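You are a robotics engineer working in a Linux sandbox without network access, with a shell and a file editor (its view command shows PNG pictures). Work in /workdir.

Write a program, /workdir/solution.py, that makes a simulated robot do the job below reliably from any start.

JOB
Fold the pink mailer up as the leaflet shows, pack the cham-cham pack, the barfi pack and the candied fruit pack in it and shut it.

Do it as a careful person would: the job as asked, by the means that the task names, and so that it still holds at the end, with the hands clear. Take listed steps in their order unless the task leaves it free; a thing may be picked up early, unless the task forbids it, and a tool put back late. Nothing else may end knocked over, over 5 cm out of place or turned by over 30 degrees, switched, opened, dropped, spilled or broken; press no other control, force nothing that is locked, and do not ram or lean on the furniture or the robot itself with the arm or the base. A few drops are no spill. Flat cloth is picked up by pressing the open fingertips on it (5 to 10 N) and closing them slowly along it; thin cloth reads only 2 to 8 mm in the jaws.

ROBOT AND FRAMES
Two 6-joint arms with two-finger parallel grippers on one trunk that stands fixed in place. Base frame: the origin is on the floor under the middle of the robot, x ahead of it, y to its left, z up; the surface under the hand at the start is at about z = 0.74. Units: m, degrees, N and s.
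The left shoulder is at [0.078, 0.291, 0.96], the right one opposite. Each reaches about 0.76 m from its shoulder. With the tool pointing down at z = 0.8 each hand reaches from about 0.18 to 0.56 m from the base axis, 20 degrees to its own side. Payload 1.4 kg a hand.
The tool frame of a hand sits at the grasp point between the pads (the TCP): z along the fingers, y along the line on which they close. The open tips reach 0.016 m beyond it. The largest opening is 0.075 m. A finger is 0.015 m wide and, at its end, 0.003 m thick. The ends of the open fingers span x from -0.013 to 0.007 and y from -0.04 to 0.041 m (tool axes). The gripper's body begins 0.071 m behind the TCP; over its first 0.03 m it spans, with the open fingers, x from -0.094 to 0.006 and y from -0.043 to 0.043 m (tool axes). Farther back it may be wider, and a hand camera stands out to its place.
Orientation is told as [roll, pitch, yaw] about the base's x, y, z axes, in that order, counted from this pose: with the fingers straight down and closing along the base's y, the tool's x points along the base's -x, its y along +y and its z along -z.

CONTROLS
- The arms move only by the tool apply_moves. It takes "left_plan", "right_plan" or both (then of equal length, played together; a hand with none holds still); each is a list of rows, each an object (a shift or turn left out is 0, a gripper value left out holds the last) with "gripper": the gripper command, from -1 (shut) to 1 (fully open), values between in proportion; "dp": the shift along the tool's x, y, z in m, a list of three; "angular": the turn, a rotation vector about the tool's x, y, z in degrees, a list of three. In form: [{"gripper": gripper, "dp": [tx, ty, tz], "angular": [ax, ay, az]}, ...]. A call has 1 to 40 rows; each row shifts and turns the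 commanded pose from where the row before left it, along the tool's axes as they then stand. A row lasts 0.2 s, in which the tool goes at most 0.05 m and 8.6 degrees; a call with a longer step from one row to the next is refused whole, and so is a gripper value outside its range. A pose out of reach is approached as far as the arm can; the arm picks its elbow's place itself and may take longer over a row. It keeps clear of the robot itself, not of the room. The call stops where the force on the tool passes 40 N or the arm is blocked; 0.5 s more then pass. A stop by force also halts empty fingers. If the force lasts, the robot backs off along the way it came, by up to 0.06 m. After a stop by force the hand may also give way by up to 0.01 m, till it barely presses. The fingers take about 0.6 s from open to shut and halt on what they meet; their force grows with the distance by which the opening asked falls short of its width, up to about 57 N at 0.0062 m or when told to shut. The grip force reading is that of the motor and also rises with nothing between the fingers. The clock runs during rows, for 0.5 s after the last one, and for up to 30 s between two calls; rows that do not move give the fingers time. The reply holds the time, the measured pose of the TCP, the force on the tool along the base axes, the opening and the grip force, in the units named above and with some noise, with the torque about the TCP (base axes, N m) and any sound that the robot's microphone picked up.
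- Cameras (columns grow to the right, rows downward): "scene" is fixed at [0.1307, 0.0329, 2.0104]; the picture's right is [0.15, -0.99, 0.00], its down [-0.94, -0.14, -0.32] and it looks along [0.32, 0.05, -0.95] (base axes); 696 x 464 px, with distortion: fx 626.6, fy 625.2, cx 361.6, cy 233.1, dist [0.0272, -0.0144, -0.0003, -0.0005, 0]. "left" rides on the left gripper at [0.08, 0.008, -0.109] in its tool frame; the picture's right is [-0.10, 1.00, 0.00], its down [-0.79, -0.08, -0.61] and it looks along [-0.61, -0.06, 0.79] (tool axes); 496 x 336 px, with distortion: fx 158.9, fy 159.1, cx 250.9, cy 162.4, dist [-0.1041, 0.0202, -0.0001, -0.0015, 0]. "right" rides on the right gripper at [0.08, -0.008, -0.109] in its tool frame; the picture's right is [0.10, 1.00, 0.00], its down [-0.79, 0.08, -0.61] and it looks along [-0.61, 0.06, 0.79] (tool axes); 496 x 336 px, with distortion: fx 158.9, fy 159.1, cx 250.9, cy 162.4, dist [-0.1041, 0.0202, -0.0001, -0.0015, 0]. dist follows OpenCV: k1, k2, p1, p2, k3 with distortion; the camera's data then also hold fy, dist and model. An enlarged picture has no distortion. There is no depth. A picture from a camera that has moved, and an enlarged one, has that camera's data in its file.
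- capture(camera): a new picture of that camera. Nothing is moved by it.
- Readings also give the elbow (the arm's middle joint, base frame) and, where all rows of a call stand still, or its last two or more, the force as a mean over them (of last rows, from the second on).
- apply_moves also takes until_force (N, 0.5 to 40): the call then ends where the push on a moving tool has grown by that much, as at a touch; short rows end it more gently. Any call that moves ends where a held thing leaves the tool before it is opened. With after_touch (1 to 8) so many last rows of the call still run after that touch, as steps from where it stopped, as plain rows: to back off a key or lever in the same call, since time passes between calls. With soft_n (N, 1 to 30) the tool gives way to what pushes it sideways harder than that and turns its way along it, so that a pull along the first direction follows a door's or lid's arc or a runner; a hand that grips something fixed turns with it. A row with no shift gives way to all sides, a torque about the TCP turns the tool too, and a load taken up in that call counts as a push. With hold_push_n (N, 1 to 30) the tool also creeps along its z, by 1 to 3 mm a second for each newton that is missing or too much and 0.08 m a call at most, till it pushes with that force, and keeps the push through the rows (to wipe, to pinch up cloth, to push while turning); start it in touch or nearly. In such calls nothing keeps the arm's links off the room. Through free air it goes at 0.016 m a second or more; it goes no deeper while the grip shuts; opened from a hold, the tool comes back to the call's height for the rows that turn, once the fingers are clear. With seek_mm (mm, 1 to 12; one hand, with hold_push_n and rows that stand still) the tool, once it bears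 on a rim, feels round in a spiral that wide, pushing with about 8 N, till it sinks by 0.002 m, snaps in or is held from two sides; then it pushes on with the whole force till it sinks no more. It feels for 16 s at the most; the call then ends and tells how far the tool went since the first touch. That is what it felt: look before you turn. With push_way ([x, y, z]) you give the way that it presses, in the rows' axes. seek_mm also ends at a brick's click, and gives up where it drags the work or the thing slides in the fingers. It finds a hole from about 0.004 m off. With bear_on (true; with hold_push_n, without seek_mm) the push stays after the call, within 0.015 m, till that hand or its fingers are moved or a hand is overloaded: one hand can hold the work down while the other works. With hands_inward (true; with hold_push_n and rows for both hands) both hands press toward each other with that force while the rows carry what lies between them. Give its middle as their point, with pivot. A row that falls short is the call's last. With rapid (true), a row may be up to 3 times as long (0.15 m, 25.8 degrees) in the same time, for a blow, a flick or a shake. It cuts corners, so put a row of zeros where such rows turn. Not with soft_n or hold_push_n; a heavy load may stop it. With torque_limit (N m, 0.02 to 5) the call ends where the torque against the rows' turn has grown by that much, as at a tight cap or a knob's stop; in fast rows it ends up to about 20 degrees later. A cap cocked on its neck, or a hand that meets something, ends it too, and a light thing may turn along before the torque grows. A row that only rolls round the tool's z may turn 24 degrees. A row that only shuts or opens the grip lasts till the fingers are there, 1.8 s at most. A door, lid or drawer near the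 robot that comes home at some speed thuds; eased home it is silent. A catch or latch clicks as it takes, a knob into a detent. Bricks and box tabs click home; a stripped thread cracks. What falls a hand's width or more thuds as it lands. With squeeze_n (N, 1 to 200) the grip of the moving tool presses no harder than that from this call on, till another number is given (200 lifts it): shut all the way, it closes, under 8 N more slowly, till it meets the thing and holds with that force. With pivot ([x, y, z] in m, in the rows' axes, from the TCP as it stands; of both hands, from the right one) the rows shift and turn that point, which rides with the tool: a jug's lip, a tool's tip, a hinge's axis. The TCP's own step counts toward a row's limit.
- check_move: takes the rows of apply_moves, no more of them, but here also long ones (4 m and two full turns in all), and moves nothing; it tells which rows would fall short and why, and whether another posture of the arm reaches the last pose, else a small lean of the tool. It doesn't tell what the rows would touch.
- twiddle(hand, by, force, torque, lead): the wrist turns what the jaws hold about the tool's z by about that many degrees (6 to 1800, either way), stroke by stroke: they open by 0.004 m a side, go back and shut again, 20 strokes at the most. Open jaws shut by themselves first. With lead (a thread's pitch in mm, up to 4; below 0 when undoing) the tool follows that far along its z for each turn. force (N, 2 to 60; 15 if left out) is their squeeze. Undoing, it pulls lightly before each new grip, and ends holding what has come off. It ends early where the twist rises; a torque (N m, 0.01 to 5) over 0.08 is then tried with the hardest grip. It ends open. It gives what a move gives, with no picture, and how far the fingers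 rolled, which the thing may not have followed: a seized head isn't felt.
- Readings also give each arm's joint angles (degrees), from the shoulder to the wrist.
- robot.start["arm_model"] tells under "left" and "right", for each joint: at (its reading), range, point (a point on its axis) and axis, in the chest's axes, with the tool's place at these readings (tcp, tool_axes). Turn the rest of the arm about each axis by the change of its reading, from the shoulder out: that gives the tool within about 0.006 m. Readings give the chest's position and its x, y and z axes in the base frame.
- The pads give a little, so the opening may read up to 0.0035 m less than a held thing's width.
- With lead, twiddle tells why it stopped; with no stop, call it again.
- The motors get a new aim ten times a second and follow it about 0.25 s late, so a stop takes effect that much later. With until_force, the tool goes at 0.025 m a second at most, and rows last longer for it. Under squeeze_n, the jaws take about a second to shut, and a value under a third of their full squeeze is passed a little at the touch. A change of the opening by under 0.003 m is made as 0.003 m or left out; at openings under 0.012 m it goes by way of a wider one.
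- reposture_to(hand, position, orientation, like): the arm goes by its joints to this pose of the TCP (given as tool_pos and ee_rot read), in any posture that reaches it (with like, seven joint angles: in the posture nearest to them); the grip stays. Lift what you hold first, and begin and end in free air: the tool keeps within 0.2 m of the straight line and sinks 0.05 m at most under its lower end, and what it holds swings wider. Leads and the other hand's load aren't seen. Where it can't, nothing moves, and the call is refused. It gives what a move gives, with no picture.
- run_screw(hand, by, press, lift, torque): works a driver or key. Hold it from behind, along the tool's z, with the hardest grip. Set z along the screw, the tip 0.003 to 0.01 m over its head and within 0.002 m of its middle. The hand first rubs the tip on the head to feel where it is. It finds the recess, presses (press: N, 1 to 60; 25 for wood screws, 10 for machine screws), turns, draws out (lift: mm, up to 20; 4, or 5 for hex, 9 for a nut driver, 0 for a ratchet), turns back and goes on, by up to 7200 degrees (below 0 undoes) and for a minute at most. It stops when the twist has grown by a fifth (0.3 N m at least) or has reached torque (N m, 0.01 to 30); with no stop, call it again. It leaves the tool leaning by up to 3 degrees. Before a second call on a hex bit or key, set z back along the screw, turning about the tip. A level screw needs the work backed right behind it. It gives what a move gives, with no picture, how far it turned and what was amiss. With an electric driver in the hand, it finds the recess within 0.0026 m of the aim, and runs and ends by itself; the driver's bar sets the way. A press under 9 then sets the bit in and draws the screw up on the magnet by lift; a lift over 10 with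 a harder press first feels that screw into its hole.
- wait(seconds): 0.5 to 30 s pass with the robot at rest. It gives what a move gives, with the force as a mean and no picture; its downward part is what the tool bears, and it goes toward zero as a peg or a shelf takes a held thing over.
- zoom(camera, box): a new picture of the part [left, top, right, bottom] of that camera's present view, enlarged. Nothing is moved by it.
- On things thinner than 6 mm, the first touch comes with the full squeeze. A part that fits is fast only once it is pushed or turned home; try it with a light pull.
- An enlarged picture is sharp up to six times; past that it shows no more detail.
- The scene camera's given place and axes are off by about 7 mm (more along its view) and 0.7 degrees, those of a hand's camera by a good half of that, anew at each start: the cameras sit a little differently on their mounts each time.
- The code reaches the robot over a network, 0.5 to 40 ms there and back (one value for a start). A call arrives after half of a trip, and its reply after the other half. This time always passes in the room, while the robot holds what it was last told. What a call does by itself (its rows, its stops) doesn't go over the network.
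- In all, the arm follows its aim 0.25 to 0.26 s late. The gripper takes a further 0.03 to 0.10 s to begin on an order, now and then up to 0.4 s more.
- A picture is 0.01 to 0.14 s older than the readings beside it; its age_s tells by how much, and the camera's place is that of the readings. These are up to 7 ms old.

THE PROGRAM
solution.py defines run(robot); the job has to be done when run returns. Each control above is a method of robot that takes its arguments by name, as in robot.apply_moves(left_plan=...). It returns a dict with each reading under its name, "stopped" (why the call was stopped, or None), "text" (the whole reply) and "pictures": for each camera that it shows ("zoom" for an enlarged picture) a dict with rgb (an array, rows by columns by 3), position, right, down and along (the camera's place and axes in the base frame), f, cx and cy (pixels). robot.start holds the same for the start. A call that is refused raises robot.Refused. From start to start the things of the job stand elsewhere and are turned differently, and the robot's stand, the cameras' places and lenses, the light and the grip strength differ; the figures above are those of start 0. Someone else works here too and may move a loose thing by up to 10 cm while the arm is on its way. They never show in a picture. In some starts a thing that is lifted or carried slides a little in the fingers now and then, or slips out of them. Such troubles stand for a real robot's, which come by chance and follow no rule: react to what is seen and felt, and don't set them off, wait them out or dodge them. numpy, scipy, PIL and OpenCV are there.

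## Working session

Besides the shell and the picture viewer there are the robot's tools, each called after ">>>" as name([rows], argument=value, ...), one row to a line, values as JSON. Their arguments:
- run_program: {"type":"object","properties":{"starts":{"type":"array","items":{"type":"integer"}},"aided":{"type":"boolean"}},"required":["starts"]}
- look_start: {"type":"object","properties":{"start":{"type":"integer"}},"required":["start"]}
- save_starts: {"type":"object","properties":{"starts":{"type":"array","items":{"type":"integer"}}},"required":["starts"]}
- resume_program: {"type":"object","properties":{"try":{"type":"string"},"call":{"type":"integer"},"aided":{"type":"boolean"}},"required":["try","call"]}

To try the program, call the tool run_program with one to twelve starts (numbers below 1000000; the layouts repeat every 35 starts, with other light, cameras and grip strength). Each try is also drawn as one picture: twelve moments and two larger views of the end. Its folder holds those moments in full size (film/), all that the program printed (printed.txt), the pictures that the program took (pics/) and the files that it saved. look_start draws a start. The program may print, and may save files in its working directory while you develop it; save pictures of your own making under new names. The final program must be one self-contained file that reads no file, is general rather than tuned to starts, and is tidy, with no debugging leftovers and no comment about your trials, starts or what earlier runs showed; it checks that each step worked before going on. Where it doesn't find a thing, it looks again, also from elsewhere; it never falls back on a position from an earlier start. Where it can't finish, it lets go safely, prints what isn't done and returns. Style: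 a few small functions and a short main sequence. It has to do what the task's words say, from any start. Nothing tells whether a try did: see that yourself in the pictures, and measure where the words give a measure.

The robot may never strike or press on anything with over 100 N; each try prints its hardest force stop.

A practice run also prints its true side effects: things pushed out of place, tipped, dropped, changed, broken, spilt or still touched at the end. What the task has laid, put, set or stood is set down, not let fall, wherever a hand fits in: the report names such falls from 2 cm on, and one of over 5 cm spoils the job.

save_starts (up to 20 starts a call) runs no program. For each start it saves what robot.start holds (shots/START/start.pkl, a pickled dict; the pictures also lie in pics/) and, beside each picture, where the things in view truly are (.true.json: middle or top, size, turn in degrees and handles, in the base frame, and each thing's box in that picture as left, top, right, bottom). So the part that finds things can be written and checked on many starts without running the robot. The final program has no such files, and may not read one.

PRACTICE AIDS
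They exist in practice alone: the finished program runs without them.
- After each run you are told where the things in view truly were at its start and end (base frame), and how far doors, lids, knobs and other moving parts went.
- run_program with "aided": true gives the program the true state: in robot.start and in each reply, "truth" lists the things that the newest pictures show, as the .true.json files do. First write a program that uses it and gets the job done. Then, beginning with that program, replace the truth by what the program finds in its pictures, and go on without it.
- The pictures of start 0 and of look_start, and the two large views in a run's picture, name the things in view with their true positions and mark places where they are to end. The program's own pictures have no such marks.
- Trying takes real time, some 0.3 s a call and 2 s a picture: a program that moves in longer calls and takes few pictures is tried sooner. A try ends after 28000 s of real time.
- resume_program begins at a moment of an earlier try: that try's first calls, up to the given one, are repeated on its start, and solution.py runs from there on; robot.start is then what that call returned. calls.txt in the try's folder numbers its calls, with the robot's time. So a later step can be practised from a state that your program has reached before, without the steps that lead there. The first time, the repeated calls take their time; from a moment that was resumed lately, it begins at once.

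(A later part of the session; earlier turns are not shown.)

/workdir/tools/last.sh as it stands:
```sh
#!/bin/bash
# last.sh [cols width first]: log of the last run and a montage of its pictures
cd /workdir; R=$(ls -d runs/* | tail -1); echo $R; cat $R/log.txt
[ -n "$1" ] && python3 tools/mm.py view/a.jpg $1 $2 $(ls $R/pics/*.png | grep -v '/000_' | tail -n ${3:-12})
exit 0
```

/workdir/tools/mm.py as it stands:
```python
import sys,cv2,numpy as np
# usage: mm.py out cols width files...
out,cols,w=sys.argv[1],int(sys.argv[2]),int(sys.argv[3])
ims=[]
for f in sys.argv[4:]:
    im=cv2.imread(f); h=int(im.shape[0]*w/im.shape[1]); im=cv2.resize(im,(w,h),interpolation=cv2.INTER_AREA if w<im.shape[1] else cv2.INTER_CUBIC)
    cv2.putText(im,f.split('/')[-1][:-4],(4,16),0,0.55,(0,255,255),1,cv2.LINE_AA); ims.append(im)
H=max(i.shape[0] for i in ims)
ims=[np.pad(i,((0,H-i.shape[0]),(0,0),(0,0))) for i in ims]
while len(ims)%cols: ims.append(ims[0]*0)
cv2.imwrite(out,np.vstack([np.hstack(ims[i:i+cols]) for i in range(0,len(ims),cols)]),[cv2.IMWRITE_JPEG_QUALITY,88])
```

>>> resume_program(try="008_start34", call=29, aided=true)

```text
start 34: the program ran to its end; ended at 187 s after 63 calls; force stops 1, the hardest at 40 N; side effects: none; picture: runs/031_start34/film.png
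truly, at the start (base frame, m): pink mailer middle [0.412, -0.018, 0.741], turned -97.0 degrees; cham-cham pack middle [0.368, -0.308, 0.752], turned -166.0 degrees; pink mailer inside top [0.416, -0.018, 0.743], turned -97.0 degrees; barfi pack middle [0.47, 0.261, 0.75], turned 16.0 degrees; candied fruit pack middle [0.538, -0.327, 0.75], turned 36.0 degrees; pink mailer left front ear middle [0.347, 0.099, 0.741], turned to -0.0 degrees (shut 90.0, open 0.0); pink mailer front wall middle [0.333, -0.007, 0.741], turned to 0.0 degrees (shut 90.0, open 0.0); pink mailer left outer wall middle [0.427, 0.099, 0.741], turned to -0.0 degrees (shut 90.0, open 0.0); pink mailer left wall top middle [0.431, 0.131, 0.741], turned to -0.0 degrees (shut 90.0, open 0.0); pink mailer left inner wall middle [0.435, 0.162, 0.741], turned to -0.0 degrees (shut 90.0, open 0.0); pink mailer right front ear middle [0.321, -0.114, 0.741], turned to -0.0 degrees (shut 90.0, open 0.0); pink mailer left back ear middle [0.504, 0.079, 0.741], turned to 0.0 degrees (shut 90.0, open 0.0); pink mailer right inner wall middle [0.39, -0.197, 0.741], turned to -0.0 degrees (shut 90.0, open 0.0); pink mailer right wall top middle [0.394, -0.166, 0.741], turned to -0.0 degrees (shut 90.0, open 0.0); pink mailer right outer wall middle [0.398, -0.134, 0.741], turned to -0.0 degrees (shut 90.0, open 0.0); pink mailer back wall middle [0.492, -0.028, 0.741], turned to -0.0 degrees (shut 90.0, open 0.0)
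truly, at the end (base frame, m): pink mailer middle [0.432, -0.029, 0.742], turned -89.0 degrees; cham-cham pack middle [0.368, -0.308, 0.752], turned -166.0 degrees; pink mailer inside top [0.436, -0.029, 0.743], turned -89.0 degrees; barfi pack middle [0.47, 0.261, 0.75], turned 16.0 degrees; candied fruit pack middle [0.538, -0.327, 0.75], turned 36.0 degrees; pink mailer right front ear middle [0.355, -0.138, 0.746], turned to 0.0 degrees (shut 90.0, open 0.0); pink mailer right inner wall middle [0.435, -0.211, 0.742], turned to 0.0 degrees (shut 90.0, open 0.0); pink mailer right wall top middle [0.434, -0.179, 0.742], turned to -0.0 degrees (shut 90.0, open 0.0); pink mailer left inner wall middle [0.429, 0.152, 0.742], turned to 0.0 degrees (shut 90.0, open 0.0); pink mailer right outer wall middle [0.434, -0.147, 0.742], turned to 0.0 degrees (shut 90.0, open 0.0); pink mailer left wall top middle [0.429, 0.121, 0.742], turned to -0.0 degrees (shut 90.0, open 0.0); pink mailer left front ear middle [0.352, 0.077, 0.746], turned to 0.0 degrees (shut 90.0, open 0.0); pink mailer left outer wall middle [0.43, 0.088, 0.742], turned to 0.0 degrees (shut 90.0, open 0.0); steel leg sleeve middle [0.372, -0.427, 0.773], turned -90.0 degrees; brass pillar sleeve middle [0.424, -0.427, 0.789], turned -90.0 degrees; pink mailer right back ear middle [0.512, -0.111, 0.764], turned to 96.1 degrees (shut 90.0, open 0.0)
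truly, parts that move: pink mailer left front ear turns from 90 (shut) to 0 (open) degrees: -0 at the start, -0 to -0 on the way, 0 at the end; pink mailer front wall turns from 90 (shut) to 0 (open) degrees: 0 at the start, 0 to 10.5 on the way, 10.1 at the end; pink mailer left outer wall turns from 90 (shut) to 0 (open) degrees: -0 at the start, -0 to -0 on the way, 0 at the end; pink mailer left wall top turns from 90 (shut) to 0 (open) degrees: -0 at the start, -0 to -0 on the way, -0 at the end; pink mailer left inner wall turns from 90 (shut) to 0 (open) degrees: -0 at the start, -0 to -0 on the way, 0 at the end; pink mailer right front ear turns from 90 (shut) to 0 (open) degrees: -0 at the start, -0 to -0 on the way, 0 at the end; pink mailer left back ear turns from 90 (shut) to 0 (open) degrees: 0 at the start, 0 to 0.1 on the way, 0 at the end; pink mailer right inner wall turns from 90 (shut) to 0 (open) degrees: -0 at the start, -0 to -0 on the way, 0 at the end
```

```bash
cd /workdir; tools/last.sh 2 800 2
```

```text
runs/031_start34
#31 caged l[-102.2  121.4    4.6] e[-10.5   2.5   3.1] r1.8 w0 r[103.7 121.2   2.5] e[12.   2.3  1.1] r2.1 w0 [412 -18 742 y-97 t0] 
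#32 slid l[-90.2 118.6   4.4] e[ 1.6 -0.3  2.9] r0.3 w0 r[110.8 107.8   4.9] e[ 19.1 -11.1   3.5] r3.7 w0 [419 -9 742 y-93 t0] 
#38 rolled r[342.4 -50.9 751.1] e[ 0.8  2.  -5.1] r1.0 w35 [419 -7 742 y-93 t0] F8
#40 off r[338.7 -51.7 803.3] e[0.1 1.  1. ] r0.4 w75 [421 -7 742 y-93 t0] F8
  STOP 44 stopped in row 6 (right hand): the force on the tool passed its limit at 40 N (the readings are from after the stop); the commanded pose is now the measured one
#44 before l[-56.7  30.5   6.9] e[ 3.4 -0.4  2.1] r1.0 w0 r[  48.1 -110.1   13.4] e[0. 0. 0.] r0.0 w26 [421 -8 742 y-93 t0] F8
#45 40 r[ 40.3 -58.2  56.5] e[-6.1 23.3 15.1] r5.7 w26 [436 -9 742 y-86 t0] F10
#46 85 r[ 41.3 -24.4  62.2] e[-5.2 20.4  9.3] r4.6 w26 [436 -9 741 y-86 t0] F10
#47 155 r[49.5  5.6 20.9] e[ 3.   4.3 -4.7] r1.0 w26 [436 -9 741 y-86 t0] F10
#49 back l[-57.1  32.4   6.3] e[2.9 1.5 1.6] r0.8 w0 r[ 46.3 -47.   50.9] e[-0.3  1.5  0.3] r0.4 w26 [436 -9 741 y-86 t0] F10
#51 front done l[-46.1  53.1 144.9] e[14.  22.1 60.2] r10.9 w0 r[ 46.2 -45.9  91.6] e[-0.3  2.6  1. ] r0.7 w26 [436 -9 742 y-86 t0] F10
CHECKPOINT front call 51 t 88.8
#57 carried l[-228.   -27.5  190.5] e[ 2.  17.5 20.5] r11.4 w0 r[ 34.7 -50.5  85.6] e[-0.3  1.   0.6] r0.3 w45 [436 -9 742 y-86 t0] F10
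#61 rolled r[ 504.5 -105.8  755. ] e[-4.7 -7.4 -0.4] r2.2 w53 [436 -12 742 y-86 t0] F10 rbe31
#63 off r[ 506.9 -102.4  803.3] e[-2.5 -1.3  0.3] r0.3 w75 [437 -6 742 y-86 t0] F10 rbe11
#68 rolled l[490.5  84.4 746.3] e[-7.2 -9.7 -9.2] r4.6 w0 [435 -6 742 y-85 t0] F10 rbe11
#70 off l[515.6  85.4 845.7] e[ 18.1 -11.4  42.8] r7.8 w75 [432 -30 742 y-89 t0] 
#75 under r[114.   74.8  12. ] e[-2.6 -1.3  2.8] r0.6 w26 [432 -29 742 y-89 t0] rbe12
#76 over l[-39.2  89.    5.6] e[3.5 3.  1.5] r0.9 w0 r[38.1 75.6 19.7] e[ 1.1 -1.4 -1.4] r0.5 w26 [432 -29 742 y-89 t0] rbe161
#80 done l[-29.2  99.7 112.3] e[13.5 13.7 38.2] r6.3 w0 r[81.4 77.5 84.5] e[1.7 0.7 0.2] r0.2 w26 [432 -29 742 y-89 t0] rbe96
#84 under l[-92.5  85.   33.8] e[24.   9.  24.6] r5.5 w26 [432 -29 742 y-89 t0] rbe96
#85 over l[-22.9  91.2  46.1] e[14.2 14.2 25. ] r4.9 w26 r[43.8 83.8  3.6] e[ 1.1 -2.2 -0.6] r0.6 w0 [432 -29 742 y-89 t0] rbe96
#89 done l[-72.7  88.9 111.6] e[ 7.  12.1 27.3] r5.1 w26 r[43.2 85.9 73.2] e[ 0.5 -0.  -1. ] r0.4 w0 [432 -29 742 y-89 t0] rbe96
CHECKPOINT bears call 92 t 186.6
real 179.0 cpu 1.47
```

```bash
cd /workdir && ls -la . src dev tools && cat src/a_core.py
```

```text
.:
total 88
drwxr-xr-x 11 agent agent  4096 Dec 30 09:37 .
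drwxr-xr-x 22 root  root   4096 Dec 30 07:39 ..
drwxr-xr-x  2 agent agent  4096 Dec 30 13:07 __pycache__
drwxr-xr-x  2 agent agent  4096 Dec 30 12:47 dev
drwxr-xr-x  2 agent agent  4096 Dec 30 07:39 pics
drwxr-xr-x 34 agent agent  4096 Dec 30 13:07 runs
drwxr-xr-x 37 agent agent  4096 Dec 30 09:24 shots
-rw-r--r--  1 agent agent 35013 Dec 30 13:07 solution.py
drwxr-xr-x  2 agent agent  4096 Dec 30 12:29 src
drwxr-xr-x  3 agent agent  4096 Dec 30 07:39 start0
drwxr-xr-x  2 agent agent  4096 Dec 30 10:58 tools
drwxr-xr-x  2 agent agent  4096 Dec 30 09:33 view

dev:
total 104
drwxr-xr-x  2 agent agent 4096 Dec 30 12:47 .
drwxr-xr-x 11 agent agent 4096 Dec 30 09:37 ..
-rw-r--r--  1 agent agent 1484 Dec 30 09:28 e1.py
-rw-r--r--  1 agent agent 1201 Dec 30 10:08 e10.py
-rw-r--r--  1 agent agent 1017 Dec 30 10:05 e11.py
-rw-r--r--  1 agent agent 1301 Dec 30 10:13 e12.py
-rw-r--r--  1 agent agent 1194 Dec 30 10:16 e13.py
-rw-r--r--  1 agent agent  731 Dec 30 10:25 e14.py
-rw-r--r--  1 agent agent  763 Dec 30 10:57 e15.py
-rw-r--r--  1 agent agent 1623 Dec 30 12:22 e16.py
-rw-r--r--  1 agent agent  419 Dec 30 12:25 e17.py
-rw-r--r--  1 agent agent 1851 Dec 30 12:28 e18.py
-rw-r--r--  1 agent agent 1486 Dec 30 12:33 e19.py
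-rw-r--r--  1 agent agent 1335 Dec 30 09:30 e2.py
-rw-r--r--  1 agent agent 2905 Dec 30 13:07 e20.py
-rw-r--r--  1 agent agent  785 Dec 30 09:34 e3.py
-rw-r--r--  1 agent agent  520 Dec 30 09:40 e4.py
-rw-r--r--  1 agent agent  652 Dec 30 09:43 e5.py
-rw-r--r--  1 agent agent 1116 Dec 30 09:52 e6.py
-rw-r--r--  1 agent agent  568 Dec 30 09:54 e7.py
-rw-r--r--  1 agent agent 1109 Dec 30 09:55 e8.py
-rw-r--r--  1 agent agent 1155 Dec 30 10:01 e9.py
-rw-r--r--  1 agent agent 4772 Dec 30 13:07 hooks.py
-rw-r--r--  1 agent agent 1161 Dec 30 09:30 kin.py
-rw-r--r--  1 agent agent 3002 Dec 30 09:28 lib0.py

src:
total 40
drwxr-xr-x  2 agent agent  4096 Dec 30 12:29 .
drwxr-xr-x 11 agent agent  4096 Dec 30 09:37 ..
-rw-r--r--  1 agent agent 13205 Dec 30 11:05 a_core.py
-rw-r--r--  1 agent agent  4035 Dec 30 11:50 b_model.py
-rw-r--r--  1 agent agent  6901 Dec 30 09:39 c_calib.py
-rw-r--r--  1 agent agent  3195 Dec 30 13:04 d_fold.py

tools:
total 56
drwxr-xr-x  2 agent agent 4096 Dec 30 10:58 .
drwxr-xr-x 11 agent agent 4096 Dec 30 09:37 ..
-rw-r--r--  1 agent agent 3910 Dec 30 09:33 a1.py
-rw-r--r--  1 agent agent 2466 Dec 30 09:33 a2.py
-rwxr-xr-x  1 agent agent  136 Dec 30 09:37 build.sh
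-rw-r--r--  1 agent agent  834 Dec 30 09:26 geo.py
-rw-r--r--  1 agent agent  919 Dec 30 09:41 hp.py
-rwxr-xr-x  1 agent agent  274 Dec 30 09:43 last.sh
-rw-r--r--  1 agent agent 1484 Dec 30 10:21 maps.py
-rw-r--r--  1 agent agent  648 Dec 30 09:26 mm.py
-rw-r--r--  1 agent agent  507 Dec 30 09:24 mont.py
-rw-r--r--  1 agent agent 3040 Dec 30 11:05 off.py
-rw-r--r--  1 agent agent  668 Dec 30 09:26 rect.py
-rw-r--r--  1 agent agent  679 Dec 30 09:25 summ.py
"""Fold the pink mailer, pack the three packs in it and shut it.

Lengths are in millimetres and angles in degrees. A pose is a 4 x 4 matrix. The mailer's own frame has its
origin under the middle of its floor, u along the long side, v toward the lid and z up.
"""
import cv2
import numpy as np
from scipy.ndimage import map_coordinates
from scipy.optimize import least_squares
from scipy.spatial.transform import Rotation

TABLE = 740.0
CARD = 3.0
TIP = 16.0
JOINTS = [0, 1, 3, 4, 5, 6]
X, Y, Z = np.eye(3)


class Failed(Exception):
    """A step did not work out."""


# ---------------------------------------------------------------- poses

def rot(vector):
    return cv2.Rodrigues(np.radians(np.asarray(vector, float)))[0]


def rot_vector(matrix):
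    return np.degrees(Rotation.from_matrix(matrix[:3, :3]).as_rotvec())


def pose(position=(0, 0, 0), rotation=np.eye(3)):
    result = np.eye(4)
    result[:3, :3], result[:3, 3] = rotation, position
    return result


def turn_about(point, vector):
    rotation = rot(vector)
    return pose(point - rotation @ point, rotation)


def nudge(six):
    return pose(six[:3], rot(six[3:]))


def inverse(frame):
    return pose(-frame[:3, :3].T @ frame[:3, 3], frame[:3, :3].T)


def place(frame, points):
    return np.asarray(points, float) @ frame[:3, :3].T + frame[:3, 3]


def unit(vector):
    vector = np.asarray(vector, float)
    return vector / (np.linalg.norm(vector, axis=-1, keepdims=True) + 1e-12)


def blend(a, b, share):
    return pose(a[:3, 3] + share * (b[:3, 3] - a[:3, 3]),
                rot(share * rot_vector(b[:3, :3] @ a[:3, :3].T)) @ a[:3, :3])


def aim(position, fingers, camera):
    """Pose of the fingertips with the fingers along one direction and the camera's stick toward another."""
    z = unit(fingers)
    y = unit(np.cross(z, camera))
    return pose(position, np.column_stack([np.cross(y, z), y, z]))


def heading(angle):
    return np.array([np.cos(np.radians(angle)), np.sin(np.radians(angle)), 0])


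def wrap(angle):
    return (angle + 180) % 360 - 180


def gap(a, b):
    return np.linalg.norm(a[:3, 3] - b[:3, 3]), np.linalg.norm(rot_vector(a[:3, :3] @ b[:3, :3].T))


# ---------------------------------------------------------------- arms

class Hand:
    """One arm: its kinematics, its calibration and what it was last told."""

    def __init__(self, start, name):
        model = start["arm_model"][name]
        chest = np.array(start["chest position"])
        self.name, self.side = name, 1 if name == "left" else -1
        self.zero, self.range = np.array(model["at"])[JOINTS], np.array(model["range"])[JOINTS]
        self.range[2, 0] = 18
        self.points = 1000 * (np.array(model["point"])[JOINTS] + chest)
        self.axes = unit(np.array(model["axis"])[JOINTS])
        self.tool = pose(1000 * (model["tcp"] + chest), Rotation.from_matrix(np.array(model["tool_axes"]).T).as_matrix())
        self.offsets, self.base = np.zeros(6), np.eye(4)
        self.lead, self.load, self.doubt, self.grip = np.zeros(6), np.zeros(6), 0.5, 1.0
        self.read(start)
        self.goal, self.command = self.q.copy(), self.reading
        self.mount = inverse(self.tips()) @ camera_pose(start["pictures"][name])

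    def read(self, reply):
        rotation = Rotation.from_euler("xyz", reply[self.name + "_ee_rot"], degrees=True).as_matrix()
        self.reading = pose(1000 * np.array(reply[self.name + "_tool_pos"]), rotation @ np.diag([-1, 1, -1]))
        self.q = self.solve(self.reading, np.array(reply[self.name + "_joint angles"])[JOINTS])[0]
        self.width = 1000 * reply[self.name + "_gripper_width"]
        self.force = np.array(reply[self.name + "_ft_force"])

    def chain(self, q):
        """Tool pose, joint points and joint axes as the motors reckon them."""
        frame, points, axes = np.eye(4), [], []
        for point, axis, angle in zip(self.points, self.axes, q - self.zero):
            points.append(place(frame, point))
            axes.append(frame[:3, :3] @ axis)
            frame = frame @ turn_about(point, axis * angle)
        return frame @ self.tool, np.array(points), np.array(axes)

    def solve(self, target, q):
        """Joint angles for a tool pose, and by how much they miss it."""
        for _ in range(40):
            tool, points, axes = self.chain(q)
            error = np.r_[target[:3, 3] - tool[:3, 3], 2 * rot_vector(target[:3, :3] @ tool[:3, :3].T)]
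            miss = np.linalg.norm(error)
            if miss < 0.03:
                break
            jacobian = np.vstack([np.radians(np.cross(axes, tool[:3, 3] - points)).T, 2 * axes.T])
            step = np.linalg.solve(jacobian.T @ jacobian + (0.005 + 0.02 * miss) * np.eye(6), jacobian.T @ error)
            q = np.clip(q + step, *self.range.T)
        return q, miss

    def tips(self, q=None):
        """True pose of the point between the fingertips."""
        return self.base @ self.chain((self.q if q is None else q) + self.offsets)[0] @ pose(TIP * Z)

    def joints_for(self, tips, q):
        q, miss = self.solve(inverse(self.base) @ tips @ pose(-TIP * Z), q + self.offsets)
        return q - self.offsets, miss

    def friction(self, q):
        """How far each joint trails its aim."""
        points = self.chain(q)[1]
        reach = np.linalg.norm((points[4] - points[0])[:2])
        return np.array([0.31, 0.25 + reach / 700, 0.42, 0.2, 0.48, 0.43])

    def give(self, q, load):
        """How far each joint gives way when the fingertips exert a force (N) and a torque (N m)."""
        tool, points, axes = self.chain(q)
        levers = np.cross(axes, place(tool, TIP * Z) - points) / 1000
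        return np.degrees((levers @ load[:3] + axes @ load[3:]) / STIFFNESS)

    def commands(self, path):
        """Tool poses to command so that the soft joints follow a path of fingertip poses and loads."""
        result, q, lead = [], self.goal, self.lead
        for target, load in path:
            new, miss = self.joints_for(target, q)
            if miss > 6:
                raise Failed(f"the {self.name} hand cannot reach {target[:3, 3].round()}")
            lead, q = np.clip(lead + (new - q) / 0.12, -1, 1), new
            aimed = np.clip(q + lead * self.friction(q) - SAG + self.give(q, load), *self.range.T)
            result.append((self.chain(aimed)[0], q, lead, load))
        return result

    def resync(self):
        """After a move through free air, correct the record of the commanded pose by where the arm came to rest."""
        implied = self.chain(self.q + self.lead * self.friction(self.q) - SAG)[0]
        self.command = blend(self.command, implied, self.doubt)
        self.doubt = max(0.15, self.doubt / (1 + self.doubt))


SAG = np.array([0, 0.05, 0.3, 0.1, 0, 0])
STIFFNESS = np.array([80, 80, 80, 10, 10, 10])


def camera_pose(picture):
    axes = np.column_stack([picture["right"], picture["down"], picture["along"]])
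    return pose(1000 * np.array(picture["position"]), Rotation.from_matrix(axes).as_matrix())


def row_between(a, b):
    step = inverse(a) @ b
    return {"dp": (step[:3, 3] / 1000).tolist(), "angular": rot_vector(step).tolist()}


class Rig:
    """The robot with both hands and its cameras."""

    def __init__(self, robot):
        self.robot = robot
        self.left, self.right = self.hands = Hand(robot.start, "left"), Hand(robot.start, "right")
        self.scene = camera_pose(robot.start["pictures"]["scene"])
        self.lenses = {name: {k: v for k, v in p.items() if k != "rgb"} for name, p in robot.start["pictures"].items()}
        self.reply = None

    def move(self, plans, step=25.0, grip=None, rest=0, free=False, **options):
        """Lead hands through stations, at so many mm a row; plans maps a hand to a station or to a list of them.

        A station is a fingertip pose, or a pair of such a pose and the load that the hand is to exert there.
        """
        def station(item):
            target, load = item if isinstance(item, tuple) else (item, ())
            return target, np.r_[load, np.zeros(6)][:6]

        plans = {h: [(h.tips(h.goal), h.load)] + [station(s) for s in (p if isinstance(p, list) else [p])]
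                 for h, p in plans.items()}
        length = max(map(len, plans.values()))
        plans = {h: p + p[-1:] * (length - len(p)) for h, p in plans.items()}
        paths = {h: [] for h in plans}
        for i in range(1, length):
            gaps = np.array([[*gap(p[i - 1][0], p[i][0]), np.linalg.norm(p[i][1] - p[i - 1][1])] for p in plans.values()])
            count = max(1, int(np.ceil((gaps / [step, min(7, step), 2.5]).max() - 0.01)))
            for hand, p in plans.items():
                (a, load_a), (b, load_b) = p[i - 1:i + 1]
                paths[hand] += [(blend(a, b, t), load_a + t * (load_b - load_a)) for t in np.arange(1, count + 1) / count]
        for hand, opening in (grip or {}).items():
            hand.grip = opening / 37.5 - 1
        done = self.play(self.in_short_rows({h: h.commands(p + p[-1:] * rest) for h, p in paths.items()}), **options)
        if done and free:
            for hand in plans:
                hand.resync()
        return done

    @staticmethod
    def in_short_rows(commands):
        rows = {hand: [] for hand in commands}
        last = {hand: hand.command for hand in commands}
        for steps in zip(*commands.values()):
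            gaps = np.array([gap(last[hand], s[0]) for hand, s in zip(commands, steps)]).max(0)
            count = int(max(gaps[0] / 48, gaps[1] / 8.3)) + 1
            for hand, (target, *state) in zip(commands, steps):
                rows[hand] += [(blend(last[hand], target, (k + 1) / count), *state) for k in range(count)]
                last[hand] = target
        return rows

    def play(self, rows, **options):
        """Send the rows; returns False if the robot stopped them."""
        for first in range(0, len(next(iter(rows.values()))), 40):
            plans = {}
            for hand, steps in rows.items():
                part = steps[first:first + 40]
                poses = [hand.command] + [s[0] for s in part]
                plans[hand.name + "_plan"] = [dict(row_between(a, b), gripper=hand.grip) for a, b in zip(poses, poses[1:])]
                hand.command, hand.goal, hand.lead, hand.load = part[-1]
            self.reply = self.robot.apply_moves(**plans, **options)
            for hand in self.hands:
                hand.read(self.reply)
            short = [hand for hand in rows if self.reply["stopped"] or f"{hand.name} hand out of reach" in self.reply["text"]]
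            for hand in short:
                hand.command, hand.goal, hand.doubt = hand.reading, hand.q, 1.0
                hand.lead, hand.load = np.zeros((2, 6))
            if short:
                return False
        return True

    def view(self, hand=None, centre=None, radius=None):
        """A new picture of a hand's camera or of the scene camera, enlarged about a point if one is given."""
        name = hand.name if hand else "scene"
        frame = hand.tips() @ hand.mount if hand else self.scene
        if centre is None:
            return View(self.robot.capture(camera=name)["pictures"][name], frame, hand)
        lens = self.lenses[name]
        size = np.array([696, 464] if hand is None else [496, 336])
        half = np.minimum(size / size[1] * radius * lens["f"] / np.linalg.norm(centre - frame[:3, 3]), size / 2)
        middle = np.clip(project(lens, frame, [centre])[0], half, size - half)
        box = [int(b) for b in np.r_[middle - half, middle + half]]
        return View(self.robot.zoom(camera=name, box=box)["pictures"]["zoom"], frame, hand)


# ---------------------------------------------------------------- pictures

def project(lens, frame, points):
    local = place(inverse(frame), points)
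    x, y = (local[..., i] / np.maximum(local[..., 2], 1) for i in (0, 1))
    if "dist" in lens:
        k1, k2, p1, p2 = lens["dist"][:4]
        r = np.minimum(x * x + y * y, 9)
        f = 1 + k1 * r + k2 * r * r
        x, y = x * f + 2 * p1 * x * y + p2 * (r + 2 * x * x), y * f + p1 * (r + 2 * y * y) + 2 * p2 * x * y
    return np.stack([lens["cx"] + lens["f"] * x, lens["cy"] + lens.get("fy", lens["f"]) * y], -1)


class View:
    """A picture with the pose of its camera."""

    def __init__(self, picture, frame, hand=None):
        self.lens = {k: v for k, v in picture.items() if k != "rgb"}
        self.frame, self.hand = frame, hand
        self.q = None if hand is None else hand.q.copy()
        self.rgb = np.asarray(picture["rgb"])[..., :3]

    def project(self, points, frame=None):
        return project(self.lens, self.frame if frame is None else frame, points)

    def sample(self, pixels, blur=0.6):
        """Colours at pixels; NaN outside the picture."""
        image = cv2.GaussianBlur(self.rgb.astype(np.float32), (0, 0), blur)
        where = [pixels[..., 1], pixels[..., 0]]
        return np.stack([map_coordinates(image[..., i], where, order=1, cval=np.nan) for i in range(3)], -1)


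def magenta(colours):
    return (colours[..., 0] + colours[..., 2]) / 2 - colours[..., 1]


def pinkness(colours):
    return magenta(colours) / (colours.mean(-1) + 25)
```

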